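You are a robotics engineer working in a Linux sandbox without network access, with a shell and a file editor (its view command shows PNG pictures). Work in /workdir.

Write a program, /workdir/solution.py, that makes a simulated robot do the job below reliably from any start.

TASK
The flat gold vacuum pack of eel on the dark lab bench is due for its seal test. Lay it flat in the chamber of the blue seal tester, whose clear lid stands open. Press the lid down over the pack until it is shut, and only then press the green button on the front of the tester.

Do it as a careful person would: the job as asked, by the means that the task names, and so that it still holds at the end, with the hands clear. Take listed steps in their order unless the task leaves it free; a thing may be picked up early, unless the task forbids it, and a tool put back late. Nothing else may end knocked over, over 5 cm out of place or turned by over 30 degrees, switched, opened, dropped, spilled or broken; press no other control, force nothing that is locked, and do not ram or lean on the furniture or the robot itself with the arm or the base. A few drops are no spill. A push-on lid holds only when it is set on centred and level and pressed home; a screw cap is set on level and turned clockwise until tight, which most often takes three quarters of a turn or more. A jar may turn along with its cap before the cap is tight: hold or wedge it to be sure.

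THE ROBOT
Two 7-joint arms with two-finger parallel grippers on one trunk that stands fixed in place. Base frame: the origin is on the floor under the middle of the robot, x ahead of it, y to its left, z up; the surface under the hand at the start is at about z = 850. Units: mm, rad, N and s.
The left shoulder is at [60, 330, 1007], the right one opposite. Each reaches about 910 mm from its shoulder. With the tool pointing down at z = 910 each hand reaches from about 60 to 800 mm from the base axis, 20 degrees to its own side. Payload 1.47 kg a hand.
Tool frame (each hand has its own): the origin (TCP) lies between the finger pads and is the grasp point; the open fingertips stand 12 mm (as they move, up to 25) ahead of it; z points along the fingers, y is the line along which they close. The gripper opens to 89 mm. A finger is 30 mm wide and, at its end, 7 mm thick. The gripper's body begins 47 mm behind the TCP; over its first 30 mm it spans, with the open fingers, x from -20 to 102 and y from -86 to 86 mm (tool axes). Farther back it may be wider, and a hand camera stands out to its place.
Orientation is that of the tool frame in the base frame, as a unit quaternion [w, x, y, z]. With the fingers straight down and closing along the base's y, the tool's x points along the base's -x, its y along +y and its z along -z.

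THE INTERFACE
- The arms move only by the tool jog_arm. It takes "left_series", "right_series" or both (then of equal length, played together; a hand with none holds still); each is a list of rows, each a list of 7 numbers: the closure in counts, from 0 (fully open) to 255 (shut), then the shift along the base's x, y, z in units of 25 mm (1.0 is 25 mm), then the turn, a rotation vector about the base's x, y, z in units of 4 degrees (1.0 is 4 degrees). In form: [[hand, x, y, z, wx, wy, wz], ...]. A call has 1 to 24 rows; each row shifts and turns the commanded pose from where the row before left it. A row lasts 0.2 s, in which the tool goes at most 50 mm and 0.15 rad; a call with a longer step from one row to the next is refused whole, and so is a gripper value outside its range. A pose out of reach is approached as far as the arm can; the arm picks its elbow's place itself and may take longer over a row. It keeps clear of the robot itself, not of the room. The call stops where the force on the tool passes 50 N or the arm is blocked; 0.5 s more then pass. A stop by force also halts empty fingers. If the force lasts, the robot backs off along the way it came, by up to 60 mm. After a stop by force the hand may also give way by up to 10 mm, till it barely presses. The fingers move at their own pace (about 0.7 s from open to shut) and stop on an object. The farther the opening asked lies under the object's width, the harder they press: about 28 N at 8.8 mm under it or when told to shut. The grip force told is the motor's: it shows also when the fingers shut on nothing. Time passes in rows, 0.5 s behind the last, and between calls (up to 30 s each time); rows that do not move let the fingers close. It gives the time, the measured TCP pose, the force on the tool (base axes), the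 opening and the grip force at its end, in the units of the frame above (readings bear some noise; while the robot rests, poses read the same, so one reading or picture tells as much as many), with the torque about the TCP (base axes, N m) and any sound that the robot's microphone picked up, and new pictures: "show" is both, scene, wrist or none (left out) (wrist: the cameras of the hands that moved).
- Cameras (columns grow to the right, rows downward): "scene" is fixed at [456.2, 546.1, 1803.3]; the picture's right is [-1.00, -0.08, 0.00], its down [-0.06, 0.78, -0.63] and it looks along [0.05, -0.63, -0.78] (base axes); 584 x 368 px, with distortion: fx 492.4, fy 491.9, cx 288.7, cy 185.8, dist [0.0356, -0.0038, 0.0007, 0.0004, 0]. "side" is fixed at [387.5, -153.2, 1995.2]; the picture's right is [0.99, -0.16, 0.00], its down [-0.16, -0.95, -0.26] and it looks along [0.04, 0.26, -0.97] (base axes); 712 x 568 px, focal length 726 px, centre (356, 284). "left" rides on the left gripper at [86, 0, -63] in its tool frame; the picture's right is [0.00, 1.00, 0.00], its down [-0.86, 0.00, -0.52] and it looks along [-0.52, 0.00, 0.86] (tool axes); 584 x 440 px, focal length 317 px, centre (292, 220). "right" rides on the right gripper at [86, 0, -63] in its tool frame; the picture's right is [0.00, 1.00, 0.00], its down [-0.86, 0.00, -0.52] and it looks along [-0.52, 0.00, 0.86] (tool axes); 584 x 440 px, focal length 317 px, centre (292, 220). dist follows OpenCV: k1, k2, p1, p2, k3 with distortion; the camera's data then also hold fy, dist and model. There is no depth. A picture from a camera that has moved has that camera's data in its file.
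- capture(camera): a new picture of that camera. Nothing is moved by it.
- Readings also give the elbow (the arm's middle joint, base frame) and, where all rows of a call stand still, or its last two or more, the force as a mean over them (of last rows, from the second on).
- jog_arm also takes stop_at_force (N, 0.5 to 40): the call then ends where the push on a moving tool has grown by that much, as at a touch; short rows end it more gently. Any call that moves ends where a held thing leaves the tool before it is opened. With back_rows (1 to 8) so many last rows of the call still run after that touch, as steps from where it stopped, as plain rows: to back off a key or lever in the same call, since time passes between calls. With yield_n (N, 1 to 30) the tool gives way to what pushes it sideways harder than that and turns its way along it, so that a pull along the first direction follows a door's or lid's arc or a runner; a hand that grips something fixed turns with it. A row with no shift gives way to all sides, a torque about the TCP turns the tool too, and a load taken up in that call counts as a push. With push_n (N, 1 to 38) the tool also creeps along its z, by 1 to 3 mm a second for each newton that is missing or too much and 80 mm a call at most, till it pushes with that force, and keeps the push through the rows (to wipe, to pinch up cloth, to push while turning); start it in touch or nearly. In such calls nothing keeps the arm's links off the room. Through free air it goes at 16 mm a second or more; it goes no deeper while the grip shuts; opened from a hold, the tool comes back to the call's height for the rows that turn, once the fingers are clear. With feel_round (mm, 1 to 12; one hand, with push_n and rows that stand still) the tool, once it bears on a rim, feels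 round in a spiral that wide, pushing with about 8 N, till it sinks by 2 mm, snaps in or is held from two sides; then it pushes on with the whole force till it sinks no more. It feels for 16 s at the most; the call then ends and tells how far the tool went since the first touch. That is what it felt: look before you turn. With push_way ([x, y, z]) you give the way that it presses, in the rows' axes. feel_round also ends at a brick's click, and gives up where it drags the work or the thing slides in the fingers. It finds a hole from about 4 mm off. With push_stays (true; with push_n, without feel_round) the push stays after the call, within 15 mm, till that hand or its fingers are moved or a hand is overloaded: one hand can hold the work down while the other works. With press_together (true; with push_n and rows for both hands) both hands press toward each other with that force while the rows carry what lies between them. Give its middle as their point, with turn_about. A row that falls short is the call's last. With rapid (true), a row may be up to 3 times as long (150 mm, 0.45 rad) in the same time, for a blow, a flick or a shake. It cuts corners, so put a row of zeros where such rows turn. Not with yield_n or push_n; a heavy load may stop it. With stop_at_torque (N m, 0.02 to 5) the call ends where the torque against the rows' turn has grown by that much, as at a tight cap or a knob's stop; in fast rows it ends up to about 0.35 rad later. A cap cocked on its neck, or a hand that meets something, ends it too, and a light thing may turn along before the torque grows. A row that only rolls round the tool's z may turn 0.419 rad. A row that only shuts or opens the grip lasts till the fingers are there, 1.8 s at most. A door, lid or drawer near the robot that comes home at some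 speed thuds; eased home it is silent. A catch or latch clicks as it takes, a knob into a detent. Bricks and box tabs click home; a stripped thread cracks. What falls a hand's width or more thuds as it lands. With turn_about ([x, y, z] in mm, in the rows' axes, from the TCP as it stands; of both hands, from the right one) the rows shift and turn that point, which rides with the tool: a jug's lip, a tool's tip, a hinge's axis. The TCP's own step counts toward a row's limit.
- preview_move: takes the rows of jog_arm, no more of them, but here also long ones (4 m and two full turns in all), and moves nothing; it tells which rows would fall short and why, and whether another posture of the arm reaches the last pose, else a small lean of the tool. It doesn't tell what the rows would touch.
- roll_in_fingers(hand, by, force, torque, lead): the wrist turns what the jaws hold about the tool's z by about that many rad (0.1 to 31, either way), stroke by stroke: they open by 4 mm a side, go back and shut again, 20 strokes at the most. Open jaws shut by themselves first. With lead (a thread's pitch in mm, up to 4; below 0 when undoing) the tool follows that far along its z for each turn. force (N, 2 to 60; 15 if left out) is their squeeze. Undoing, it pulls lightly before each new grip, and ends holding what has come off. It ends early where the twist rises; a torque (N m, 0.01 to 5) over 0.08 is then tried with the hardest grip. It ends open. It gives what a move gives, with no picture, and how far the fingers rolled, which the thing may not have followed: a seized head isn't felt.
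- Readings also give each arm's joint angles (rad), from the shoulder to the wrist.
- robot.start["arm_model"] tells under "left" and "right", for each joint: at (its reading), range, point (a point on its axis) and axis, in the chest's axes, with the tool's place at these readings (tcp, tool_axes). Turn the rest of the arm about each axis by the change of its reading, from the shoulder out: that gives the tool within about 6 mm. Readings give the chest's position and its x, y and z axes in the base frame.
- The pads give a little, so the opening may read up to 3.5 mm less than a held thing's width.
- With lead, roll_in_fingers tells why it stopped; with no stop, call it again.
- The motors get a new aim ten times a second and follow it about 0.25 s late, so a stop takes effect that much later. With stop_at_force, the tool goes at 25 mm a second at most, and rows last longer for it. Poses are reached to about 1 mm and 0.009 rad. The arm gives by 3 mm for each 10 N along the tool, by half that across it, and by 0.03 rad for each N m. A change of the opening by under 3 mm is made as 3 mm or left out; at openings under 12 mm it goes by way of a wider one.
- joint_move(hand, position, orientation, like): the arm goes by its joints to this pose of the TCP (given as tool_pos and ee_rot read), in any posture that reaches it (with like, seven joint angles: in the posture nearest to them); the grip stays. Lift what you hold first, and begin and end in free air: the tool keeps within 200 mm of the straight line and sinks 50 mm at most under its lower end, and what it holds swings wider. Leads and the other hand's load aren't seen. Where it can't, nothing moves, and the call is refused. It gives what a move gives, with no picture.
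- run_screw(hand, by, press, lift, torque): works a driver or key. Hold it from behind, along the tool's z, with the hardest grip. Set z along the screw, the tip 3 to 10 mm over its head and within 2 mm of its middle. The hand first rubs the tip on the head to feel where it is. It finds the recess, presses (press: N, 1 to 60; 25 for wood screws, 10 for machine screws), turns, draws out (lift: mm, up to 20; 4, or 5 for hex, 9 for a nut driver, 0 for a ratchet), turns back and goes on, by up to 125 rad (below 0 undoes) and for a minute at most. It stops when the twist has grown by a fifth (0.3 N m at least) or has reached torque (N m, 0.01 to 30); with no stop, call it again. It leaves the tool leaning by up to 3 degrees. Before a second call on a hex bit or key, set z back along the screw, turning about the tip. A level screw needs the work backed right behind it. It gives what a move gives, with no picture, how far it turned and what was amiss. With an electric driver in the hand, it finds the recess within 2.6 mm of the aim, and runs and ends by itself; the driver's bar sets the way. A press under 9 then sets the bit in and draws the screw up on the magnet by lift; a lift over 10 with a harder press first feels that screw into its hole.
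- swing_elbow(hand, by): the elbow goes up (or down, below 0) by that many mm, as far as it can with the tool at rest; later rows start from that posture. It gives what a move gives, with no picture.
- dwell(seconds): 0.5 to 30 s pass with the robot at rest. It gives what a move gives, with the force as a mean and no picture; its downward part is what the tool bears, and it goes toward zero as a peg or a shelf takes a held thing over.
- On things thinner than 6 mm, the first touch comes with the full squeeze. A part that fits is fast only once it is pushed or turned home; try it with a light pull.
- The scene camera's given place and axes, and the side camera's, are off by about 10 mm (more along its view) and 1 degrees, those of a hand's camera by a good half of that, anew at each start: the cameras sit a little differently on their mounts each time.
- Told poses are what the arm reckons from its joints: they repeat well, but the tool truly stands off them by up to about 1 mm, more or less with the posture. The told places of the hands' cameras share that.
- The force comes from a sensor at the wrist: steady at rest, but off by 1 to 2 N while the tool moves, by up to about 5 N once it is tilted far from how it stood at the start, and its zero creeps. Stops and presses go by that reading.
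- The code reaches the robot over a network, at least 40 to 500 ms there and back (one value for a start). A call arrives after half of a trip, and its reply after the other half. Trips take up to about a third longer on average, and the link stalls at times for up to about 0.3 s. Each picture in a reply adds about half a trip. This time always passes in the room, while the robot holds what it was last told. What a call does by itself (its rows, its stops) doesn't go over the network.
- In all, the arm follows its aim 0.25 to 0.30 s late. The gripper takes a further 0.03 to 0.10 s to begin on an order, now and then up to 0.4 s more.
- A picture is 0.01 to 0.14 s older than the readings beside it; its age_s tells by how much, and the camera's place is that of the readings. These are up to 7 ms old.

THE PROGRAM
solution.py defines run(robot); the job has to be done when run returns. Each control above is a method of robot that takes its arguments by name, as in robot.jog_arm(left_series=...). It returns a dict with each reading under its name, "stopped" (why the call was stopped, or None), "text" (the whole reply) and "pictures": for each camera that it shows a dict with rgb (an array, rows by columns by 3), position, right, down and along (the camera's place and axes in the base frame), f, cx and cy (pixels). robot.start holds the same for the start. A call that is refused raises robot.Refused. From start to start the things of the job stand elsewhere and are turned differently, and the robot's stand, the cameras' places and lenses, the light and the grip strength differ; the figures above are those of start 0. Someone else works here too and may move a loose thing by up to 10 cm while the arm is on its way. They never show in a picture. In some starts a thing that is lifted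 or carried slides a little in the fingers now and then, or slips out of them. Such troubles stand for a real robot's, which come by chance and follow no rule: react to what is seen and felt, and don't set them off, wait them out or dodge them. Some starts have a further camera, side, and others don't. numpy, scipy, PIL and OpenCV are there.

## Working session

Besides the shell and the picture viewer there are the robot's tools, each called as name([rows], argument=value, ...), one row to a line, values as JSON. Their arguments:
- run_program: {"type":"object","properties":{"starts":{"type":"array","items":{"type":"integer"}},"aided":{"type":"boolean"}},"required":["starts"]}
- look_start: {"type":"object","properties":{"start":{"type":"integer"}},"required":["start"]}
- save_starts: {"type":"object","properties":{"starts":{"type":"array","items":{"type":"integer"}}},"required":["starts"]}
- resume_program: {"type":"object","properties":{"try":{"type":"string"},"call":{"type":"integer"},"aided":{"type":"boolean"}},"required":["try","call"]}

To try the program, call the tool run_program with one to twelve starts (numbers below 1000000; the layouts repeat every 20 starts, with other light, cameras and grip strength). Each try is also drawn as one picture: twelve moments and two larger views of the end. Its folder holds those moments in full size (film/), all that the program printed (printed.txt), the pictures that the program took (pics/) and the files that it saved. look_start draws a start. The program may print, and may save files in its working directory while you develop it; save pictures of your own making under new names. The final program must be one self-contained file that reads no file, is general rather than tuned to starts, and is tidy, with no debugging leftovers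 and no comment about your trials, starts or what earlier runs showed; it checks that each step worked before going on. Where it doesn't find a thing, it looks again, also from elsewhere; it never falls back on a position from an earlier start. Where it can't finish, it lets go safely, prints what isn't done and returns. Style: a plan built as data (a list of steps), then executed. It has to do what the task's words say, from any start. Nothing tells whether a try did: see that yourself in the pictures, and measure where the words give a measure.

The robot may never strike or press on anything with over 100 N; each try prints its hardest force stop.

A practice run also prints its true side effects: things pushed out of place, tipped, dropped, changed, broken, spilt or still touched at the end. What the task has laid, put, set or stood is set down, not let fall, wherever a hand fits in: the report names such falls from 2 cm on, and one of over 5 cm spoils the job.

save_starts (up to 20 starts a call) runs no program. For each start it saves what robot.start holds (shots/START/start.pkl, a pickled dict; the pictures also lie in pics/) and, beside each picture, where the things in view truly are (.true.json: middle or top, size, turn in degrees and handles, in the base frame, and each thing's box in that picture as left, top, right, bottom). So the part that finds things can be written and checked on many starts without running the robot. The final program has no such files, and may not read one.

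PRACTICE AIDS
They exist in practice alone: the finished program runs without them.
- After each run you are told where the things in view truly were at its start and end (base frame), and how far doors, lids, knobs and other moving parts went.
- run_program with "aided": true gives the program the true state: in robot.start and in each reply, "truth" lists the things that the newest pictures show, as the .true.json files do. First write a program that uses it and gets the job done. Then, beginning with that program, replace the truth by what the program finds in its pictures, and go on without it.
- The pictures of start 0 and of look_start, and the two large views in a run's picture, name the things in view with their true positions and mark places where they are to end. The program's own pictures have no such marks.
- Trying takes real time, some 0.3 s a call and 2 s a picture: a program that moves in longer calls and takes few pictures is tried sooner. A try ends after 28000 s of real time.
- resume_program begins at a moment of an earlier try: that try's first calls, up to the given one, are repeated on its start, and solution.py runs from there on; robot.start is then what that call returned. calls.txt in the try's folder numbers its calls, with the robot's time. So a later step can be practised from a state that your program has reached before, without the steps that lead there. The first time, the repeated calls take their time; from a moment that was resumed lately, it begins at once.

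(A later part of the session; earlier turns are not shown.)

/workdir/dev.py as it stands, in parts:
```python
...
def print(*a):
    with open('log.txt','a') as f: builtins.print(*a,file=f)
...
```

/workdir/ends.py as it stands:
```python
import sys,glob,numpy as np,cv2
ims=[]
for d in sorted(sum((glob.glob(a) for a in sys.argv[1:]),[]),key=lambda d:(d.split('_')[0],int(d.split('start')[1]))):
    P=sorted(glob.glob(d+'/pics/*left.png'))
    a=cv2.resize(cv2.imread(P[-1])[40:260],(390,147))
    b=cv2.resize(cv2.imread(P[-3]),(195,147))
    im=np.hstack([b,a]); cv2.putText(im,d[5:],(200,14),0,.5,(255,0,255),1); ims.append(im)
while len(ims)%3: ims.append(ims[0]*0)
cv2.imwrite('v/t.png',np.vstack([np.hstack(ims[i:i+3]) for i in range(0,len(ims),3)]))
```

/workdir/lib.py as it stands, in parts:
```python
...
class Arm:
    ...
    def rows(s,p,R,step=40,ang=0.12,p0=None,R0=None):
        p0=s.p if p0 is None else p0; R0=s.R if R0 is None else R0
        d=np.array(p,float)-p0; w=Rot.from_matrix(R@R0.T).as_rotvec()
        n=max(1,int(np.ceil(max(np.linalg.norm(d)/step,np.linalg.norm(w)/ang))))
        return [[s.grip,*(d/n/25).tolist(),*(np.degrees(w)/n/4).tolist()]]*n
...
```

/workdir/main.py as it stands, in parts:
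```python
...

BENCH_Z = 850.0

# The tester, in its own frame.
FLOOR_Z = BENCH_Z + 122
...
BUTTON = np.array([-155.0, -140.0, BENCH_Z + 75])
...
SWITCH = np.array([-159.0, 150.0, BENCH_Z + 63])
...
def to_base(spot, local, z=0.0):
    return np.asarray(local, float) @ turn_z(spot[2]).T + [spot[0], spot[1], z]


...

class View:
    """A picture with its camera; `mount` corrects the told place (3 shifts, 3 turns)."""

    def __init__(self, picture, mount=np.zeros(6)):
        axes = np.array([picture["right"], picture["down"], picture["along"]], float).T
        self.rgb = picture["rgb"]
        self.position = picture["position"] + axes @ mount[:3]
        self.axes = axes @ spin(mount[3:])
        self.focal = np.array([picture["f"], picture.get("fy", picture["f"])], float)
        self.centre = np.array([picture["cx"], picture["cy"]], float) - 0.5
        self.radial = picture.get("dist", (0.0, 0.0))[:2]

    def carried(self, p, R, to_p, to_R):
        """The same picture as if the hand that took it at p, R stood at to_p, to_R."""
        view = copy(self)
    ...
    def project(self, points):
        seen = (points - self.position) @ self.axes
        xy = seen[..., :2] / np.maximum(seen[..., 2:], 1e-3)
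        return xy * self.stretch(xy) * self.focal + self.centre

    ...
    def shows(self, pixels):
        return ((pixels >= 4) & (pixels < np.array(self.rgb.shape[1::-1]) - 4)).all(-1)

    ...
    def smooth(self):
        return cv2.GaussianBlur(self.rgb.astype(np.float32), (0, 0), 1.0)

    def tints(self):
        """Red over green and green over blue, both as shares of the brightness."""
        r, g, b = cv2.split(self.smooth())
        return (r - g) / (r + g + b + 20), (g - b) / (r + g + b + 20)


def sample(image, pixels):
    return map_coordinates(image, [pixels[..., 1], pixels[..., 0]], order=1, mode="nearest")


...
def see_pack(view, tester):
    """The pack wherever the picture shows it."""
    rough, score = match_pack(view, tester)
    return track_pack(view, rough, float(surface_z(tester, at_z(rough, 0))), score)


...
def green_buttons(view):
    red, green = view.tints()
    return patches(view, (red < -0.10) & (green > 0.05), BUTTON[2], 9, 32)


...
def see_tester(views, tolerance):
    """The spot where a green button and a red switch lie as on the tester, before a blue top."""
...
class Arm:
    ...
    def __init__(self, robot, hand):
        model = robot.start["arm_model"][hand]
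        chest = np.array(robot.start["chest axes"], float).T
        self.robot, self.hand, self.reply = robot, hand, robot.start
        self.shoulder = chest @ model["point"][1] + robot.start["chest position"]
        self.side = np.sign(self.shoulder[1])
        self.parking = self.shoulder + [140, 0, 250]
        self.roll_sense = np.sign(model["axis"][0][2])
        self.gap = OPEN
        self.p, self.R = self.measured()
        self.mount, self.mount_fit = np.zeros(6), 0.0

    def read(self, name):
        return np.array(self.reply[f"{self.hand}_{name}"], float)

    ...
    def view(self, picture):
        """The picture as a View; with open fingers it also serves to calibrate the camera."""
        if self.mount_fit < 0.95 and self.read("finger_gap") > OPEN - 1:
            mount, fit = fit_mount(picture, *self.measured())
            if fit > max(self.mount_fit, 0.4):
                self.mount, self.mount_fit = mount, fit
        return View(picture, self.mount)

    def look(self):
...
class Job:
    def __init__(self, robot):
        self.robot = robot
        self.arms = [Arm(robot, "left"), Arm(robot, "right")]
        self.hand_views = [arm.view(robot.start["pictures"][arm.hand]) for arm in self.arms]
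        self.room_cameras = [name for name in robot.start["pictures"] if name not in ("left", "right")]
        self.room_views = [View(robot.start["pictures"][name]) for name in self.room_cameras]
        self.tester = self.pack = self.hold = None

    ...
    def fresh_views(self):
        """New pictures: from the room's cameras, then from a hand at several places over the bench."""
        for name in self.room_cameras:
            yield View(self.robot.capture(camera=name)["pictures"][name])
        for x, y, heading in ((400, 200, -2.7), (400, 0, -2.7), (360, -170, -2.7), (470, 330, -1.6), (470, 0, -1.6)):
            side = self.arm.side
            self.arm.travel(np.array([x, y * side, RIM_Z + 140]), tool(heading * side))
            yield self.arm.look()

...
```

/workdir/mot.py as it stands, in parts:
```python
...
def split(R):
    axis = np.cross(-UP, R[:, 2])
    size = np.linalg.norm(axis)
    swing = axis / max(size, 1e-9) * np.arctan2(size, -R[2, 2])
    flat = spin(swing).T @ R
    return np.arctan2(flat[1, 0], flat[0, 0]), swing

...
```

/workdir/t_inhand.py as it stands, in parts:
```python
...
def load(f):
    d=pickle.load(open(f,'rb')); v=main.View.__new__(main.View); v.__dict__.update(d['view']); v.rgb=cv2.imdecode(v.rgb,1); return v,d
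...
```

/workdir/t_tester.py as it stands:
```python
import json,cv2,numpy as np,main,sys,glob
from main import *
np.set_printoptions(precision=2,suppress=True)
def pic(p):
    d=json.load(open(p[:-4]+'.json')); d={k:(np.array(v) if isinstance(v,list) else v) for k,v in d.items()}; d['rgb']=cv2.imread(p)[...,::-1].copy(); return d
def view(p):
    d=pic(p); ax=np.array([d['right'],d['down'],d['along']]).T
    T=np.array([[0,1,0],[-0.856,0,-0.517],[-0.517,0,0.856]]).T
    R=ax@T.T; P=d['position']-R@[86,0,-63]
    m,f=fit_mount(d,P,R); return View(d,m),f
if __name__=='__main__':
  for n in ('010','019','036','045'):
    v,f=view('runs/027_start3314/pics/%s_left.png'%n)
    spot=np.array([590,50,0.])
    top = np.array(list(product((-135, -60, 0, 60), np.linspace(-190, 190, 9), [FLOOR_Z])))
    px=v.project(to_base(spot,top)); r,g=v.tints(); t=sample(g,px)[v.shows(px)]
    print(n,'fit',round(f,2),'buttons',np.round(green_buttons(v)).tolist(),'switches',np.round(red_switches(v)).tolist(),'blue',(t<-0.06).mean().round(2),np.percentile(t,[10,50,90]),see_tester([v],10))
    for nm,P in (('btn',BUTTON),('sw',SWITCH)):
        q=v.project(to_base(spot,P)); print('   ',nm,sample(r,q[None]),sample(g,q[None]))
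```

```bash
cd /workdir && cat > t_cast.py <<'EOF'
from t_tester import *
import pickle
CX={0:(590,150),1:(590,50),2:(640,100),3:(640,50),4:(640,150),5:(690,50),6:(590,150),7:(640,150),8:(640,100),9:(590,150),10:(590,150),11:(690,150),12:(640,150),13:(640,100),14:(590,50),15:(640,100),16:(590,150),17:(590,100),18:(590,50),19:(640,100)}
seen={};rows=[]
for d in sorted(glob.glob('runs/01[4-9]*')+glob.glob('runs/02*')):
    n=int(d.split('start')[1]); P=sorted(glob.glob(d+'/pics/*left.png'))
    if len(P)<7: continue
    seen[n]=d
for n,d in seen.items():
    P=sorted(glob.glob(d+'/pics/*left.png')); v,f=view(P[1]); spot=np.array([*CX[n%20],0.])
    top = np.array(list(product((-135, -60, 0, 60), np.linspace(-190, 190, 9), [FLOOR_Z])))
    px=v.project(to_base(spot,top)); r,g=v.tints(); ok=v.shows(px); tg=sample(g,px)[ok]; tr=sample(r,px)[ok]
    b=v.project(to_base(spot,BUTTON))[None]; s=v.project(to_base(spot,SWITCH))[None]
    rows.append([n,(tg<-0.06).mean(),np.median(tg),np.median(tr+tg),(tr+tg<-0.08).mean(),sample(r,b)[0],sample(g,b)[0],sample(r,s)[0],sample(g,s)[0],f])
R=np.array(rows); print(len(R)); print('n share gb rb share2 btn_r btn_g sw_r sw_g fit')
print(np.percentile(R[:,1:],[0,5,50,95,100],axis=0)); print(R[np.argsort(R[:,1])[:5]])
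pickle.dump(seen,open('seen.pkl','wb'))
EOF
python3 t_cast.py
```

```text
81
n share gb rb share2 btn_r btn_g sw_r sw_g fit
[[ 0.38 -0.13 -0.24  0.53 -0.39  0.21  0.33 -0.    0.78]
 [ 0.75 -0.11 -0.22  0.82 -0.38  0.21  0.33  0.01  0.84]
 [ 0.83 -0.09 -0.18  0.88 -0.36  0.23  0.36  0.01  1.  ]
 [ 0.91 -0.08 -0.16  0.94 -0.35  0.25  0.38  0.02  1.  ]
 [ 0.94 -0.05 -0.08  0.97 -0.33  0.27  0.44  0.03  1.  ]]
[[3314.      0.38   -0.05   -0.08    0.53   -0.33    0.27    0.44    0.03
     0.99]
 [  57.      0.72   -0.08   -0.17    0.88   -0.36    0.24    0.36    0.02
     0.86]
 [1504.      0.72   -0.08   -0.16    0.88   -0.36    0.25    0.37    0.02
     1.  ]
 [1302.      0.73   -0.07   -0.13    0.82   -0.35    0.25    0.4     0.03
     0.87]
 [  10.      0.75   -0.08   -0.16    0.84   -0.35    0.25    0.37    0.02
     0.95]]
```

save_starts(starts=[7000,7001,7002,7003,7004,7005,7006,7007,7008,7009,7010,7011,7012,7013,7014,7015,7016,7017,7018,7019])

```text
shots/7000: start.pkl, pics/000_scene.true.json, pics/000_right.true.json, pics/000_left.true.json, pics/000_side.true.json
shots/7001: start.pkl, pics/000_scene.true.json, pics/000_right.true.json, pics/000_left.true.json, pics/000_side.true.json
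shots/7002: start.pkl, pics/000_scene.true.json, pics/000_right.true.json, pics/000_left.true.json, pics/000_side.true.json
shots/7003: start.pkl, pics/000_scene.true.json, pics/000_right.true.json, pics/000_left.true.json, pics/000_side.true.json
shots/7004: start.pkl, pics/000_scene.true.json, pics/000_right.true.json, pics/000_left.true.json, pics/000_side.true.json
shots/7005: start.pkl, pics/000_scene.true.json, pics/000_right.true.json, pics/000_left.true.json, pics/000_side.true.json
shots/7006: start.pkl, pics/000_scene.true.json, pics/000_right.true.json, pics/000_left.true.json, pics/000_side.true.json
shots/7007: start.pkl, pics/000_scene.true.json, pics/000_right.true.json, pics/000_left.true.json, pics/000_side.true.json
shots/7008: start.pkl, pics/000_scene.true.json, pics/000_right.true.json, pics/000_left.true.json, pics/000_side.true.json
shots/7009: start.pkl, pics/000_scene.true.json, pics/000_right.true.json, pics/000_left.true.json, pics/000_side.true.json
shots/7010: start.pkl, pics/000_scene.true.json, pics/000_right.true.json, pics/000_left.true.json, pics/000_side.true.json
shots/7011: start.pkl, pics/000_scene.true.json, pics/000_right.true.json, pics/000_left.true.json, pics/000_side.true.json
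shots/7012: start.pkl, pics/000_scene.true.json, pics/000_right.true.json, pics/000_left.true.json, pics/000_side.true.json
shots/7013: start.pkl, pics/000_scene.true.json, pics/000_right.true.json, pics/000_left.true.json, pics/000_side.true.json
shots/7014: start.pkl, pics/000_scene.true.json, pics/000_right.true.json, pics/000_left.true.json, pics/000_side.true.json
shots/7015: start.pkl, pics/000_scene.true.json, pics/000_right.true.json, pics/000_left.true.json, pics/000_side.true.json
shots/7016: start.pkl, pics/000_scene.true.json, pics/000_right.true.json, pics/000_left.true.json, pics/000_side.true.json
shots/7017: start.pkl, pics/000_scene.true.json, pics/000_right.true.json, pics/000_left.true.json, pics/000_side.true.json
shots/7018: start.pkl, pics/000_scene.true.json, pics/000_right.true.json, pics/000_left.true.json, pics/000_side.true.json
shots/7019: start.pkl, pics/000_scene.true.json, pics/000_right.true.json, pics/000_left.true.json, pics/000_side.true.json
```

```bash
cd /workdir && cat > t_wb.py <<'EOF'
from t_tester import *
import pickle
seen=pickle.load(open('seen.pkl','rb'))
CX={0:(590,150),1:(590,50),2:(640,100),3:(640,50),4:(640,150),5:(690,50),6:(590,150),7:(640,150),8:(640,100),9:(590,150),10:(590,150),11:(690,150),12:(640,150),13:(640,100),14:(590,50),15:(640,100),16:(590,150),17:(590,100),18:(590,50),19:(640,100)}
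def cast(rgb):
    colours=cv2.resize(rgb,None,fx=0.125,fy=0.125,interpolation=cv2.INTER_AREA).reshape(-1,3)
    logs=np.log(colours[(colours.min(1)>30)&(colours.max(1)<220)].astype(float))
    hues=logs-logs.mean(1,keepdims=True); grey=np.zeros(3)
    for reach in (0.3,0.2,0.15,0.1,0.1):
        near=np.linalg.norm(hues-grey,axis=1)<reach
        if near.any(): grey=np.median(hues[near],axis=0)
    return grey
if __name__=='__main__':
  rows=[];C=[]
  for n,d in seen.items():
    P=sorted(glob.glob(d+'/pics/*left.png')); c0=cast(pic(P[0])['rgb']); v,f=view(P[1]); spot=np.array([*CX[n%20],0.])
    C.append(c0)
    top = np.array(list(product((-135, -60, 0, 60), np.linspace(-190, 190, 9), [FLOOR_Z])))
    px=v.project(to_base(spot,top)); ok=v.shows(px); row=[n]; raw=v.rgb
    for c in (0*c0,c0):
        v.rgb=raw*np.exp(-c); r,g=v.tints(); tg=sample(g,px)[ok]; tr=sample(r,px)[ok]; row+=[np.median(tg),np.median(tr+tg),(tg<-0.06).mean()]
    rows.append(row)
  R=np.array(rows); np.set_printoptions(precision=3); print(np.percentile(R[:,1:],[0,5,50,95,100],axis=0)); print(np.percentile(C,[0,5,50,95,100],axis=0))
  for cam in ('left','right','scene','side'):
    C=[cast(pic(p)['rgb']) for p in glob.glob('shots/*/pics/000_%s.png'%cam)+[d+'/pics/000_%s.png'%cam for d in seen.values() if glob.glob(d+'/pics/000_%s.png'%cam)]]
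    print(cam,len(C),np.percentile(C,[0,50,100],axis=0).round(2).tolist())
EOF
python3 t_wb.py
```

```text
[[-0.126 -0.241  0.375 -0.08  -0.163  0.485]
 [-0.114 -0.218  0.75  -0.076 -0.159  0.606]
 [-0.094 -0.184  0.829 -0.07  -0.143  0.686]
 [-0.077 -0.156  0.912 -0.064 -0.134  0.781]
 [-0.05  -0.085  0.939 -0.059 -0.133  0.794]]
[[-0.179 -0.033 -0.084]
 [-0.116 -0.009  0.025]
 [-0.065  0.001  0.066]
 [-0.026  0.015  0.112]
 [ 0.119  0.023  0.162]]
left 141 [[-0.18, -0.03, -0.08], [-0.06, 0.0, 0.07], [0.12, 0.02, 0.16]]
right 141 [[-0.18, -0.0, 0.01], [-0.1, 0.01, 0.09], [-0.02, 0.03, 0.15]]
scene 141 [[-0.15, -0.01, -0.07], [-0.04, 0.0, 0.04], [0.07, 0.03, 0.13]]
side 141 [[-0.14, -0.01, -0.03], [-0.05, 0.0, 0.05], [0.03, 0.02, 0.14]]
```

```bash
cd /workdir && python3 - <<'EOF'
s=open('main.py').read()
def rep(a,b):
    global s
    assert s.count(a)==1,(s.count(a),a)
    s=s.replace(a,b)
rep('''BENCH_Z = 850.0
''','''BENCH_Z = 850.0
BENCH_HUE = np.array([-0.06, 0.0, 0.06])  # a bluish grey: the logs of red, green and blue, less their mean
''')
rep('''class View:
    """A picture with its camera; `mount` corrects the told place (3 shifts, 3 turns)."""

    def __init__(self, picture, mount=np.zeros(6)):
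        axes = np.array([picture["right"], picture["down"], picture["along"]], float).T
        self.rgb = picture["rgb"]
''','''def white_balance(picture):
    """The gains for red, green and blue that undo a camera's colour cast, from a picture of the bench."""
    colours = cv2.resize(picture["rgb"], None, fx=0.125, fy=0.125, interpolation=cv2.INTER_AREA).reshape(-1, 3)
    logs = np.log(colours[(colours.min(1) > 30) & (colours.max(1) < 220)].astype(float))
    hues, bench = logs - logs.mean(1, keepdims=True), BENCH_HUE
    for reach in (0.35, 0.25, 0.2, 0.15, 0.1, 0.1):
        near = np.linalg.norm(hues - bench, axis=1) < reach
        if near.any():
            bench = np.median(hues[near], axis=0)
    return np.exp(BENCH_HUE - bench)


class View:
    """A picture with its camera; `mount` corrects the told place (3 shifts, 3 turns), `gains` the colours."""

    def __init__(self, picture, mount=np.zeros(6), gains=np.ones(3)):
        axes = np.array([picture["right"], picture["down"], picture["along"]], float).T
        self.rgb, self.gains = picture["rgb"], gains
''')
rep("cv2.GaussianBlur(self.rgb.astype(np.float32), (0, 0), 1.0)","cv2.GaussianBlur((self.rgb * self.gains).astype(np.float32), (0, 0), 1.0)")
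rep('''        self.mount, self.mount_fit = np.zeros(6), 0.0
''','''        self.mount, self.mount_fit = np.zeros(6), 0.0
        self.gains = white_balance(robot.start["pictures"][hand])
''')
rep("        return View(picture, self.mount)\n","        return View(picture, self.mount, self.gains)\n")
rep('''        self.room_cameras = [name for name in robot.start["pictures"] if name not in ("left", "right")]
        self.room_views = [View(robot.start["pictures"][name]) for name in self.room_cameras]
''','''        room = {name: picture for name, picture in robot.start["pictures"].items() if name not in ("left", "right")}
        self.room_gains = {name: white_balance(picture) for name, picture in room.items()}
        self.room_views = [View(room[name], gains=gains) for name, gains in self.room_gains.items()]
''')
rep('''        for name in self.room_cameras:
            yield View(self.robot.capture(camera=name)["pictures"][name])
''','''        for name, gains in self.room_gains.items():
            yield View(self.robot.capture(camera=name)["pictures"][name], gains=gains)
''')
open('main.py','w').write(s)
EOF
cat > t_stress.py <<'EOF'
from t_tester import *
from t_wb import CX,seen
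import pickle,os
from multiprocessing import Pool
cv2.setNumThreads(1)
VAR={'plain':(np.ones(3),0),'warm':(np.exp([.14,0,-.14]),0),'cold':(np.exp([-.14,0,.14]),0),'green':(np.exp([-.04,.08,-.04]),0),'dim':(np.ones(3)*.65,0),'bright':(np.ones(3)*1.3,0),'blur':(np.ones(3),1.3)}
def aug(rgb,k):
    g,b=VAR[k]; x=rgb*g
    if b: x=cv2.GaussianBlur(x,(0,0),b)
    return np.clip(x,0,255).astype(np.uint8)
def one(item):
    n,d=item; P=sorted(glob.glob(d+'/pics/*left.png')); T=np.array([*CX[n%20],0.]); out={}
    p0=pic(P[0]); tv,_=view(P[1]); cv,_=view(P[-3]); bv=View(pic(P[-2])); raws=[tv.rgb,cv.rgb,bv.rgb]
    sv,_=view(P[2]) if n!=3314 else view(d+'/pics/048_left.png'); sraw=sv.rgb; ref=None
    for k in VAR:
        g=white_balance({'rgb':aug(p0['rgb'],k)})
        for wb in (0,1):
            for v,r in zip((tv,cv,bv,sv),raws+[sraw]): v.rgb=aug(r,k); v.gains=g if wb else np.ones(3)
            t=see_tester([tv],10); c=see_pack(cv,T); s=see_pack(sv,T)
            if ref is None: ref=s
            b=min([np.linalg.norm(x-to_base(T,BUTTON)) for x in green_buttons(bv)]+[99])
            out[k,wb]=(t is not None and np.linalg.norm(t[:2]-T[:2])<7, c.flat and c.score>.45 and np.linalg.norm(c.spot[:2]-T[:2])<25, ref.score<.45 or (s.score>.45 and np.linalg.norm(s.spot[:2]-ref.spot[:2])<8), b<20, c.score)
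    return out
if __name__=='__main__':
    items=[i for i in seen.items()]
    items=items[::2]+[(3314,seen[3314])]
    with Pool(min(8,os.cpu_count())) as p: O=p.map(one,items)
    print(len(O),'fails: tester chamber survey button | min score')
    for k in VAR: print('%-7s'%k,*['  wb%d %s %.2f'%(wb,(1-np.array([o[k,wb][:4] for o in O],float)).sum(0).astype(int),min(o[k,wb][4] for o in O)) for wb in (0,1)])
EOF
nproc; time OMP_NUM_THREADS=1 python3 t_stress.py
```

```text
2
42 fails: tester chamber survey button | min score
plain     wb0 [1 2 0 2] 0.63   wb1 [0 2 0 2] 0.76
warm      wb0 [41  3  1  2] 0.29   wb1 [1 2 0 2] 0.49
cold      wb0 [ 6 14 35  2] 0.34   wb1 [0 2 0 2] 0.77
green     wb0 [26 41 41  2] 0.20   wb1 [0 2 0 2] 0.75
dim       wb0 [1 2 0 2] 0.63   wb1 [0 2 0 2] 0.74
bright    wb0 [1 2 0 2] 0.72   wb1 [0 2 0 2] 0.75
blur      wb0 [1 2 0 2] 0.62   wb1 [0 2 0 2] 0.75
real	4m36.729s
user	7m54.052s
sys	0m7.523s
```

```bash
cd /workdir && cat > t_s2.py <<'EOF'
from t_tester import *
from t_wb import CX,seen
import pickle
for n,d in list(seen.items())[::2]:
    P=sorted(glob.glob(d+'/pics/*left.png')); T=np.array([*CX[n%20],0.])
    b=min([np.linalg.norm(x-to_base(T,BUTTON)) for x in green_buttons(View(pic(P[-2])))]+[99])
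    if b>20: print(d,open(d+'/printed.txt').read()[:40])
class Rb: pass
bad=0;N=0;E=[]
for d in sorted(glob.glob('shots/70*')):
    r=Rb(); r.start=pickle.load(open(d+'/start.pkl','rb')); j=Job(r); n=int(d.split('/')[1]); T=np.array([*CX[n%20],0.])
    tr={}
    for f in glob.glob(d+'/pics/*.true.json'):
        J=json.load(open(f)); J=J if isinstance(J,list) else next(v for v in J.values() if isinstance(v,list))
        for t in J: tr[t['name']]=t
    rough=see_tester(j.hand_views,25)
    if rough is None: rough=see_tester(j.hand_views+j.room_views,35)
    for views in (j.hand_views,j.room_views):
        s=max((see_pack(v,T) for v in views),key=lambda s:s.score)
        if s.score>.55: break
    E.append([np.linalg.norm(rough[:2]-T[:2]) if rough is not None else 999,np.linalg.norm(s.spot[:2]-tr['vacuum-packed eel']['centre'][:2]),s.score])
print(len(E),'tester err, pack err, score: min/median/max\n',np.percentile(E,[0,50,100],axis=0))
EOF
python3 t_s2.py; awk 'length>118{print FNR": "length}' main.py
```

```text
runs/021_start44 DROP {'leg': 3, 'x': -190, 'end': 1} {'n
runs/021_start52 could not bring the pack over the chambe
20 tester err, pack err, score: min/median/max
 [[ 0.55  0.54  0.55]
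 [ 3.06  2.74  0.82]
 [ 8.55 10.06  0.91]]
```

```bash
cd /workdir && cp main.py solution.py && cp main.py old/main_v6.py && python3 -c "import solution"
```

```text
(no output)
```

run_program(starts=[3314,5104,5205,5306,5407,5508,5609,5710,5811,5912,6013,6114])

```text
start 3314: the program ran to its end; ended at 171 s after 74 calls; force stops 0; side effects: none; picture: runs/029_start3314/film.png
truly, at the start (base frame, mm): vacuum-packed eel middle [375.0, -87.0, 858.0], turned -77.0 degrees; seal tester chamber top [590.0, 50.0, 972.0], turned -90.0 degrees; seal tester lid middle [719.0, 50.0, 1165.0], turned to 96.0 degrees (shut 0.0, open 96.0); seal tester test button middle [432.0, -90.0, 925.0], slid to -0.0 (shut 0.0, open 4.0); seal tester power switch middle [429.0, 200.0, 915.0], turned to 90.0 degrees (shut 0.0, open 90.0); swab reader read button middle [512.0, 540.0, 920.0], slid to -0.0 (shut 0.0, open 4.0)
truly, at the end (base frame, mm): vacuum-packed eel middle [589.0, 49.0, 980.0], turned -90.0 degrees; seal tester chamber top [590.0, 50.0, 972.0], turned -90.0 degrees; seal tester lid middle [590.0, 50.0, 1031.0], turned to -0.0 degrees (shut 0.0, open 96.0); seal tester test button middle [432.0, -90.0, 925.0], slid to -0.0 (shut 0.0, open 4.0); seal tester power switch middle [429.0, 200.0, 915.0], turned to 90.0 degrees (shut 0.0, open 90.0)
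truly, parts that move: seal tester lid turns from 0 (shut) to 96 (open) degrees: 96 at the start, -0 to 96 on the way, -0 at the end; seal tester test button slides from 0 (shut) to 4 (open) mm: -0 at the start, -0 to 3.1 on the way, -0 at the end; seal tester power switch turns from 0 (shut) to 90 (open) degrees: 90 at the start, 90 to 90 on the way, 90 at the end; swab reader read button slides from 0 (shut) to 4 (open) mm: -0 at the start, -0 to -0 on the way, -0 at the end; north lab bench sixth unit top drawer slides from 0 (shut) to 432 (open) mm: 0 at the start, 0 to 0 on the way, 0 at the end; north lab bench fifth unit top drawer slides from 0 (shut) to 432 (open) mm: 0 at the start, 0 to 0 on the way, 0 at the end
done: find the tester
done: find the pack
done: get over the pack
done: pick the pack up
done: bring the pack over the chamber
done: lay the pack in the chamber
done: check that the pack lies flat
done: take the lid's handle
done: lower the lid
done: press the lid shut
done: press the green button
done: clear the hands

start 5104: the program ran to its end; ended at 139 s after 70 calls; force stops 0; side effects: none; picture: runs/029_start5104/film.png
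truly, at the start (base frame, mm): vacuum-packed eel middle [465.0, -165.0, 858.0], turned 1.0 degrees; seal tester chamber top [640.0, 150.0, 972.0], turned -90.0 degrees; seal tester lid middle [769.0, 150.0, 1165.0], turned to 96.0 degrees (shut 0.0, open 96.0); seal tester test button middle [482.0, 10.0, 925.0], slid to -0.0 (shut 0.0, open 4.0); seal tester power switch middle [479.0, 300.0, 915.0], turned to 90.0 degrees (shut 0.0, open 90.0)
truly, at the end (base frame, mm): vacuum-packed eel middle [635.0, 146.0, 980.0], turned 91.0 degrees; seal tester chamber top [640.0, 150.0, 972.0], turned -90.0 degrees; seal tester lid middle [640.0, 150.0, 1031.0], turned to -0.0 degrees (shut 0.0, open 96.0); seal tester test button middle [482.0, 10.0, 925.0], slid to -0.0 (shut 0.0, open 4.0); seal tester power switch middle [479.0, 300.0, 915.0], turned to 90.0 degrees (shut 0.0, open 90.0)
truly, parts that move: seal tester lid turns from 0 (shut) to 96 (open) degrees: 96 at the start, -0 to 96 on the way, -0 at the end; seal tester test button slides from 0 (shut) to 4 (open) mm: -0 at the start, -0 to 3.1 on the way, -0 at the end; seal tester power switch turns from 0 (shut) to 90 (open) degrees: 90 at the start, 90 to 90 on the way, 90 at the end; north lab bench sixth unit top drawer slides from 0 (shut) to 432 (open) mm: 0 at the start, 0 to 0 on the way, 0 at the end; north lab bench fifth unit top drawer slides from 0 (shut) to 432 (open) mm: 0 at the start, 0 to 0 on the way, 0 at the end
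done: find the tester
done: find the pack
done: get over the pack
done: pick the pack up
done: bring the pack over the chamber
done: lay the pack in the chamber
done: check that the pack lies flat
done: take the lid's handle
done: lower the lid
done: press the lid shut
done: press the green button
done: clear the hands

start 5205: the program ran to its end; ended at 143 s after 64 calls; force stops 0; side effects: none; picture: runs/029_start5205/film.png
truly, at the start (base frame, mm): vacuum-packed eel middle [432.0, -207.0, 858.0], turned -119.0 degrees; seal tester chamber top [690.0, 50.0, 972.0], turned -90.0 degrees; seal tester lid middle [819.0, 50.0, 1165.0], turned to 96.0 degrees (shut 0.0, open 96.0); seal tester test button middle [532.0, -90.0, 925.0], slid to -0.0 (shut 0.0, open 4.0); seal tester power switch middle [529.0, 200.0, 915.0], turned to 90.0 degrees (shut 0.0, open 90.0)
truly, at the end (base frame, mm): vacuum-packed eel middle [685.0, 46.0, 980.0], turned -91.0 degrees; seal tester chamber top [690.0, 50.0, 972.0], turned -90.0 degrees; seal tester lid middle [690.0, 50.0, 1031.0], turned to -0.0 degrees (shut 0.0, open 96.0); seal tester test button middle [532.0, -90.0, 925.0], slid to -0.0 (shut 0.0, open 4.0)
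truly, parts that move: seal tester lid turns from 0 (shut) to 96 (open) degrees: 96 at the start, -0 to 96 on the way, -0 at the end; seal tester test button slides from 0 (shut) to 4 (open) mm: -0 at the start, -0 to 2.7 on the way, -0 at the end; seal tester power switch turns from 0 (shut) to 90 (open) degrees: 90 at the start, 90 to 90 on the way, 90 at the end; north lab bench sixth unit top drawer slides from 0 (shut) to 432 (open) mm: 0 at the start, 0 to 0 on the way, 0 at the end; north lab bench fifth unit top drawer slides from 0 (shut) to 432 (open) mm: 0 at the start, 0 to 0 on the way, 0 at the end
done: find the tester
done: find the pack
done: get over the pack
done: pick the pack up
done: bring the pack over the chamber
done: lay the pack in the chamber
done: check that the pack lies flat
done: take the lid's handle
done: lower the lid
done: press the lid shut
done: press the green button
done: clear the hands

start 5306: the program ran to its end; ended at 120 s after 63 calls; force stops 0; side effects: none; picture: runs/029_start5306/film.png
truly, at the start (base frame, mm): vacuum-packed eel middle [327.0, -70.0, 858.0], turned 68.0 degrees; seal tester chamber top [590.0, 150.0, 972.0], turned -90.0 degrees; seal tester lid middle [719.0, 150.0, 1165.0], turned to 96.0 degrees (shut 0.0, open 96.0); seal tester test button middle [432.0, 10.0, 925.0], slid to -0.0 (shut 0.0, open 4.0); seal tester power switch middle [429.0, 300.0, 915.0], turned to 90.0 degrees (shut 0.0, open 90.0)
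truly, at the end (base frame, mm): vacuum-packed eel middle [587.0, 150.0, 980.0], turned 89.0 degrees; seal tester chamber top [590.0, 150.0, 972.0], turned -90.0 degrees; seal tester lid middle [590.0, 150.0, 1031.0], turned to -0.0 degrees (shut 0.0, open 96.0); seal tester test button middle [432.0, 10.0, 925.0], slid to -0.0 (shut 0.0, open 4.0); seal tester power switch middle [429.0, 300.0, 915.0], turned to 90.0 degrees (shut 0.0, open 90.0)
truly, parts that move: seal tester lid turns from 0 (shut) to 96 (open) degrees: 96 at the start, -0 to 96 on the way, -0 at the end; seal tester test button slides from 0 (shut) to 4 (open) mm: -0 at the start, -0 to 3.3 on the way, -0 at the end; seal tester power switch turns from 0 (shut) to 90 (open) degrees: 90 at the start, 90 to 90 on the way, 90 at the end; north lab bench sixth unit top drawer slides from 0 (shut) to 432 (open) mm: 0 at the start, 0 to 0 on the way, 0 at the end; north lab bench fifth unit top drawer slides from 0 (shut) to 432 (open) mm: 0 at the start, 0 to 0 on the way, 0 at the end
done: find the tester
done: find the pack
done: get over the pack
done: pick the pack up
done: bring the pack over the chamber
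done: lay the pack in the chamber
done: check that the pack lies flat
done: take the lid's handle
done: lower the lid
done: press the lid shut
done: press the green button
done: clear the hands

start 5407: the program ran to its end; ended at 128 s after 63 calls; force stops 0; side effects: none; picture: runs/029_start5407/film.png
truly, at the start (base frame, mm): vacuum-packed eel middle [426.0, -165.0, 858.0], turned 119.0 degrees; seal tester chamber top [640.0, 150.0, 972.0], turned -90.0 degrees; seal tester lid middle [769.0, 150.0, 1165.0], turned to 96.0 degrees (shut 0.0, open 96.0); seal tester test button middle [482.0, 10.0, 925.0], slid to -0.0 (shut 0.0, open 4.0); seal tester power switch middle [479.0, 300.0, 915.0], turned to 90.0 degrees (shut 0.0, open 90.0)
truly, at the end (base frame, mm): vacuum-packed eel middle [634.0, 150.0, 980.0], turned 90.0 degrees; seal tester chamber top [640.0, 150.0, 972.0], turned -90.0 degrees; seal tester lid middle [640.0, 150.0, 1031.0], turned to -0.0 degrees (shut 0.0, open 96.0); seal tester test button middle [482.0, 10.0, 925.0], slid to -0.0 (shut 0.0, open 4.0); seal tester power switch middle [479.0, 300.0, 915.0], turned to 90.0 degrees (shut 0.0, open 90.0)
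truly, parts that move: seal tester lid turns from 0 (shut) to 96 (open) degrees: 96 at the start, -0 to 96 on the way, -0 at the end; seal tester test button slides from 0 (shut) to 4 (open) mm: -0 at the start, -0 to 2.7 on the way, -0 at the end; seal tester power switch turns from 0 (shut) to 90 (open) degrees: 90 at the start, 90 to 90 on the way, 90 at the end; north lab bench sixth unit top drawer slides from 0 (shut) to 432 (open) mm: 0 at the start, 0 to 0 on the way, 0 at the end
done: find the tester
done: find the pack
done: get over the pack
done: pick the pack up
done: bring the pack over the chamber
done: lay the pack in the chamber
done: check that the pack lies flat
done: take the lid's handle
done: lower the lid
done: press the lid shut
done: press the green button
done: clear the hands

start 5508: the program ran to its end; ended at 151 s after 74 calls; force stops 0; side effects: none; picture: runs/029_start5508/film.png
truly, at the start (base frame, mm): vacuum-packed eel middle [384.0, -50.0, 858.0], turned 120.0 degrees; seal tester chamber top [640.0, 100.0, 972.0], turned -90.0 degrees; seal tester lid middle [769.0, 100.0, 1165.0], turned to 96.0 degrees (shut 0.0, open 96.0); seal tester test button middle [482.0, -40.0, 925.0], slid to -0.0 (shut 0.0, open 4.0); seal tester power switch middle [479.0, 250.0, 915.0], turned to 90.0 degrees (shut 0.0, open 90.0)
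truly, at the end (base frame, mm): vacuum-packed eel middle [635.0, 100.0, 980.0], turned 90.0 degrees; seal tester chamber top [640.0, 100.0, 972.0], turned -90.0 degrees; seal tester lid middle [640.0, 100.0, 1031.0], turned to -0.0 degrees (shut 0.0, open 96.0); seal tester test button middle [482.0, -40.0, 925.0], slid to -0.0 (shut 0.0, open 4.0); seal tester power switch middle [479.0, 250.0, 915.0], turned to 90.0 degrees (shut 0.0, open 90.0)
truly, parts that move: seal tester lid turns from 0 (shut) to 96 (open) degrees: 96 at the start, -0 to 96 on the way, -0 at the end; seal tester test button slides from 0 (shut) to 4 (open) mm: -0 at the start, -0 to 3.2 on the way, -0 at the end; seal tester power switch turns from 0 (shut) to 90 (open) degrees: 90 at the start, 90 to 90 on the way, 90 at the end; north lab bench sixth unit top drawer slides from 0 (shut) to 432 (open) mm: 0 at the start, 0 to 0 on the way, 0 at the end; north lab bench fifth unit top drawer slides from 0 (shut) to 432 (open) mm: 0 at the start, 0 to 0 on the way, 0 at the end
done: find the tester
done: find the pack
done: get over the pack
done: pick the pack up
done: bring the pack over the chamber
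done: lay the pack in the chamber
done: check that the pack lies flat
done: take the lid's handle
done: lower the lid
done: press the lid shut
done: press the green button
done: clear the hands

start 5609: the program ran to its end; ended at 120 s after 62 calls; force stops 0; side effects: none; picture: runs/029_start5609/film.png
truly, at the start (base frame, mm): vacuum-packed eel middle [298.0, -3.0, 858.0], turned 93.0 degrees; seal tester chamber top [590.0, 150.0, 972.0], turned -90.0 degrees; seal tester lid middle [719.0, 150.0, 1165.0], turned to 96.0 degrees (shut 0.0, open 96.0); seal tester test button middle [432.0, 10.0, 925.0], slid to -0.0 (shut 0.0, open 4.0); seal tester power switch middle [429.0, 300.0, 915.0], turned to 90.0 degrees (shut 0.0, open 90.0)
truly, at the end (base frame, mm): vacuum-packed eel middle [587.0, 150.0, 980.0], turned 90.0 degrees; seal tester chamber top [590.0, 150.0, 972.0], turned -90.0 degrees; seal tester lid middle [590.0, 150.0, 1031.0], turned to -0.0 degrees (shut 0.0, open 96.0); seal tester test button middle [432.0, 10.0, 925.0], slid to -0.0 (shut 0.0, open 4.0); seal tester power switch middle [429.0, 300.0, 915.0], turned to 90.0 degrees (shut 0.0, open 90.0)
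truly, parts that move: seal tester lid turns from 0 (shut) to 96 (open) degrees: 96 at the start, -0 to 96 on the way, -0 at the end; seal tester test button slides from 0 (shut) to 4 (open) mm: -0 at the start, -0 to 3.4 on the way, -0 at the end; seal tester power switch turns from 0 (shut) to 90 (open) degrees: 90 at the start, 90 to 90 on the way, 90 at the end; north lab bench sixth unit top drawer slides from 0 (shut) to 432 (open) mm: 0 at the start, 0 to 0 on the way, 0 at the end; north lab bench fifth unit top drawer slides from 0 (shut) to 432 (open) mm: 0 at the start, 0 to 0 on the way, 0 at the end
done: find the tester
done: find the pack
done: get over the pack
done: pick the pack up
done: bring the pack over the chamber
done: lay the pack in the chamber
done: check that the pack lies flat
done: take the lid's handle
done: lower the lid
done: press the lid shut
done: press the green button
done: clear the hands

start 5710: the program ran to its end; ended at 168 s after 79 calls; force stops 0; side effects: none; picture: runs/029_start5710/film.png
truly, at the start (base frame, mm): vacuum-packed eel middle [331.0, 105.0, 858.0], turned -116.0 degrees; seal tester chamber top [590.0, 150.0, 972.0], turned -90.0 degrees; seal tester lid middle [719.0, 150.0, 1165.0], turned to 96.0 degrees (shut 0.0, open 96.0); seal tester test button middle [432.0, 10.0, 925.0], slid to -0.0 (shut 0.0, open 4.0); seal tester power switch middle [429.0, 300.0, 915.0], turned to 90.0 degrees (shut 0.0, open 90.0)
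truly, at the end (base frame, mm): vacuum-packed eel middle [587.0, 151.0, 980.0], turned -91.0 degrees; seal tester chamber top [590.0, 150.0, 972.0], turned -90.0 degrees; seal tester lid middle [590.0, 150.0, 1031.0], turned to -0.0 degrees (shut 0.0, open 96.0); seal tester test button middle [432.0, 10.0, 925.0], slid to -0.0 (shut 0.0, open 4.0); seal tester power switch middle [429.0, 300.0, 915.0], turned to 90.0 degrees (shut 0.0, open 90.0)
truly, parts that move: seal tester lid turns from 0 (shut) to 96 (open) degrees: 96 at the start, -0 to 96 on the way, -0 at the end; seal tester test button slides from 0 (shut) to 4 (open) mm: -0 at the start, -0 to 3 on the way, -0 at the end; seal tester power switch turns from 0 (shut) to 90 (open) degrees: 90 at the start, 90 to 90 on the way, 90 at the end; north lab bench sixth unit top drawer slides from 0 (shut) to 432 (open) mm: 0 at the start, 0 to 0 on the way, 0 at the end; north lab bench fifth unit top drawer slides from 0 (shut) to 432 (open) mm: 0 at the start, 0 to 0 on the way, 0 at the end
done: find the tester
done: find the pack
done: get over the pack
done: pick the pack up
done: bring the pack over the chamber
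done: lay the pack in the chamber
done: check that the pack lies flat
done: take the lid's handle
done: lower the lid
done: press the lid shut
done: press the green button
done: clear the hands

start 5811: the program ran to its end; ended at 131 s after 63 calls; force stops 0; side effects: none; picture: runs/029_start5811/film.png
truly, at the start (base frame, mm): vacuum-packed eel middle [426.0, 229.0, 858.0], turned -70.0 degrees; seal tester chamber top [690.0, 150.0, 972.0], turned -90.0 degrees; seal tester lid middle [819.0, 150.0, 1165.0], turned to 96.0 degrees (shut 0.0, open 96.0); seal tester test button middle [532.0, 10.0, 925.0], slid to -0.0 (shut 0.0, open 4.0); seal tester power switch middle [529.0, 300.0, 915.0], turned to 90.0 degrees (shut 0.0, open 90.0)
truly, at the end (base frame, mm): vacuum-packed eel middle [686.0, 151.0, 980.0], turned -90.0 degrees; seal tester chamber top [690.0, 150.0, 972.0], turned -90.0 degrees; seal tester lid middle [690.0, 150.0, 1031.0], turned to -0.0 degrees (shut 0.0, open 96.0); seal tester test button middle [532.0, 10.0, 925.0], slid to -0.0 (shut 0.0, open 4.0)
truly, parts that move: seal tester lid turns from 0 (shut) to 96 (open) degrees: 96 at the start, -0 to 96 on the way, -0 at the end; seal tester test button slides from 0 (shut) to 4 (open) mm: -0 at the start, -0 to 3.3 on the way, -0 at the end; seal tester power switch turns from 0 (shut) to 90 (open) degrees: 90 at the start, 90 to 90 on the way, 90 at the end; north lab bench fifth unit top drawer slides from 0 (shut) to 432 (open) mm: 0 at the start, 0 to 0 on the way, 0 at the end; swab reader read button slides from 0 (shut) to 4 (open) mm: -0 at the start, -0 to -0 on the way, -0 at the end; north lab bench fifth unit second drawer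 slides from 0 (shut) to 432 (open) mm: 0 at the start, 0 to 0 on the way, 0 at the end; north lab bench sixth unit top drawer slides from 0 (shut) to 432 (open) mm: 0 at the start, 0 to 0 on the way, 0 at the end
done: find the tester
done: find the pack
done: get over the pack
done: pick the pack up
done: bring the pack over the chamber
done: lay the pack in the chamber
done: check that the pack lies flat
done: take the lid's handle
done: lower the lid
done: press the lid shut
done: press the green button
done: clear the hands

start 5912: the program ran to its end; ended at 132 s after 64 calls; force stops 0; side effects: none; picture: runs/029_start5912/film.png
truly, at the start (base frame, mm): vacuum-packed eel middle [380.0, -106.0, 858.0], turned -113.0 degrees; seal tester chamber top [640.0, 150.0, 972.0], turned -90.0 degrees; seal tester lid middle [769.0, 150.0, 1165.0], turned to 96.0 degrees (shut 0.0, open 96.0); seal tester test button middle [482.0, 10.0, 925.0], slid to -0.0 (shut 0.0, open 4.0); seal tester power switch middle [479.0, 300.0, 915.0], turned to 90.0 degrees (shut 0.0, open 90.0)
truly, at the end (base frame, mm): vacuum-packed eel middle [638.0, 145.0, 980.0], turned -91.0 degrees; seal tester chamber top [640.0, 150.0, 972.0], turned -90.0 degrees; seal tester lid middle [640.0, 150.0, 1031.0], turned to -0.0 degrees (shut 0.0, open 96.0); seal tester test button middle [482.0, 10.0, 925.0], slid to -0.0 (shut 0.0, open 4.0); seal tester power switch middle [479.0, 300.0, 915.0], turned to 90.0 degrees (shut 0.0, open 90.0)
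truly, parts that move: seal tester lid turns from 0 (shut) to 96 (open) degrees: 96 at the start, -0 to 96 on the way, -0 at the end; seal tester test button slides from 0 (shut) to 4 (open) mm: -0 at the start, -0 to 3.5 on the way, -0 at the end; seal tester power switch turns from 0 (shut) to 90 (open) degrees: 90 at the start, 90 to 90 on the way, 90 at the end; north lab bench sixth unit top drawer slides from 0 (shut) to 432 (open) mm: 0 at the start, 0 to 0 on the way, 0 at the end; north lab bench fifth unit top drawer slides from 0 (shut) to 432 (open) mm: 0 at the start, 0 to 0 on the way, 0 at the end
done: find the tester
done: find the pack
done: get over the pack
done: pick the pack up
done: bring the pack over the chamber
done: lay the pack in the chamber
done: check that the pack lies flat
done: take the lid's handle
done: lower the lid
done: press the lid shut
done: press the green button
done: clear the hands

start 6013: the program ran to its end; ended at 127 s after 63 calls; force stops 0; side effects: none; picture: runs/029_start6013/film.png
truly, at the start (base frame, mm): vacuum-packed eel middle [388.0, -132.0, 858.0], turned -95.0 degrees; seal tester chamber top [640.0, 100.0, 972.0], turned -90.0 degrees; seal tester lid middle [769.0, 100.0, 1165.0], turned to 96.0 degrees (shut 0.0, open 96.0); seal tester test button middle [482.0, -40.0, 925.0], slid to -0.0 (shut 0.0, open 4.0); seal tester power switch middle [479.0, 250.0, 915.0], turned to 90.0 degrees (shut 0.0, open 90.0)
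truly, at the end (base frame, mm): vacuum-packed eel middle [637.0, 98.0, 980.0], turned -91.0 degrees; seal tester chamber top [640.0, 100.0, 972.0], turned -90.0 degrees; seal tester lid middle [640.0, 100.0, 1031.0], turned to -0.0 degrees (shut 0.0, open 96.0); seal tester test button middle [482.0, -40.0, 925.0], slid to -0.0 (shut 0.0, open 4.0); seal tester power switch middle [479.0, 250.0, 915.0], turned to 90.0 degrees (shut 0.0, open 90.0)
truly, parts that move: seal tester lid turns from 0 (shut) to 96 (open) degrees: 96 at the start, -0 to 96 on the way, -0 at the end; seal tester test button slides from 0 (shut) to 4 (open) mm: -0 at the start, -0 to 3.5 on the way, -0 at the end; seal tester power switch turns from 0 (shut) to 90 (open) degrees: 90 at the start, 90 to 90 on the way, 90 at the end; north lab bench sixth unit top drawer slides from 0 (shut) to 432 (open) mm: 0 at the start, 0 to 0 on the way, 0 at the end; north lab bench fifth unit top drawer slides from 0 (shut) to 432 (open) mm: 0 at the start, 0 to 0 on the way, 0 at the end
done: find the tester
done: find the pack
done: get over the pack
done: pick the pack up
done: bring the pack over the chamber
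done: lay the pack in the chamber
done: check that the pack lies flat
done: take the lid's handle
done: lower the lid
done: press the lid shut
done: press the green button
done: clear the hands

start 6114: the program ran to its end; ended at 169 s after 75 calls; force stops 0; side effects: none; picture: runs/029_start6114/film.png
truly, at the start (base frame, mm): vacuum-packed eel middle [375.0, -87.0, 858.0], turned -77.0 degrees; seal tester chamber top [590.0, 50.0, 972.0], turned -90.0 degrees; seal tester lid middle [719.0, 50.0, 1165.0], turned to 96.0 degrees (shut 0.0, open 96.0); seal tester test button middle [432.0, -90.0, 925.0], slid to -0.0 (shut 0.0, open 4.0); seal tester power switch middle [429.0, 200.0, 915.0], turned to 90.0 degrees (shut 0.0, open 90.0); swab reader read button middle [512.0, 540.0, 920.0], slid to -0.0 (shut 0.0, open 4.0)
truly, at the end (base frame, mm): vacuum-packed eel middle [587.0, 45.0, 980.0], turned -90.0 degrees; seal tester chamber top [590.0, 50.0, 972.0], turned -90.0 degrees; seal tester lid middle [590.0, 50.0, 1031.0], turned to -0.0 degrees (shut 0.0, open 96.0); seal tester test button middle [432.0, -90.0, 925.0], slid to -0.0 (shut 0.0, open 4.0); seal tester power switch middle [429.0, 200.0, 915.0], turned to 90.0 degrees (shut 0.0, open 90.0)
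truly, parts that move: seal tester lid turns from 0 (shut) to 96 (open) degrees: 96 at the start, -0 to 96 on the way, -0 at the end; seal tester test button slides from 0 (shut) to 4 (open) mm: -0 at the start, -0 to 2.6 on the way, -0 at the end; seal tester power switch turns from 0 (shut) to 90 (open) degrees: 90 at the start, 90 to 90 on the way, 90 at the end; swab reader read button slides from 0 (shut) to 4 (open) mm: -0 at the start, -0 to -0 on the way, -0 at the end; north lab bench sixth unit top drawer slides from 0 (shut) to 432 (open) mm: 0 at the start, 0 to 0 on the way, 0 at the end; north lab bench fifth unit top drawer slides from 0 (shut) to 432 (open) mm: 0 at the start, 0 to 0 on the way, 0 at the end
done: find the tester
done: find the pack
done: get over the pack
done: pick the pack up
done: bring the pack over the chamber
done: lay the pack in the chamber
done: check that the pack lies flat
done: take the lid's handle
done: lower the lid
done: press the lid shut
done: press the green button
done: clear the hands
```

```bash
cd /workdir && python3 ends.py 'runs/029*' && cp v/t.png v/ends029.png && cmp main.py solution.py && echo same
```

```text
same
```

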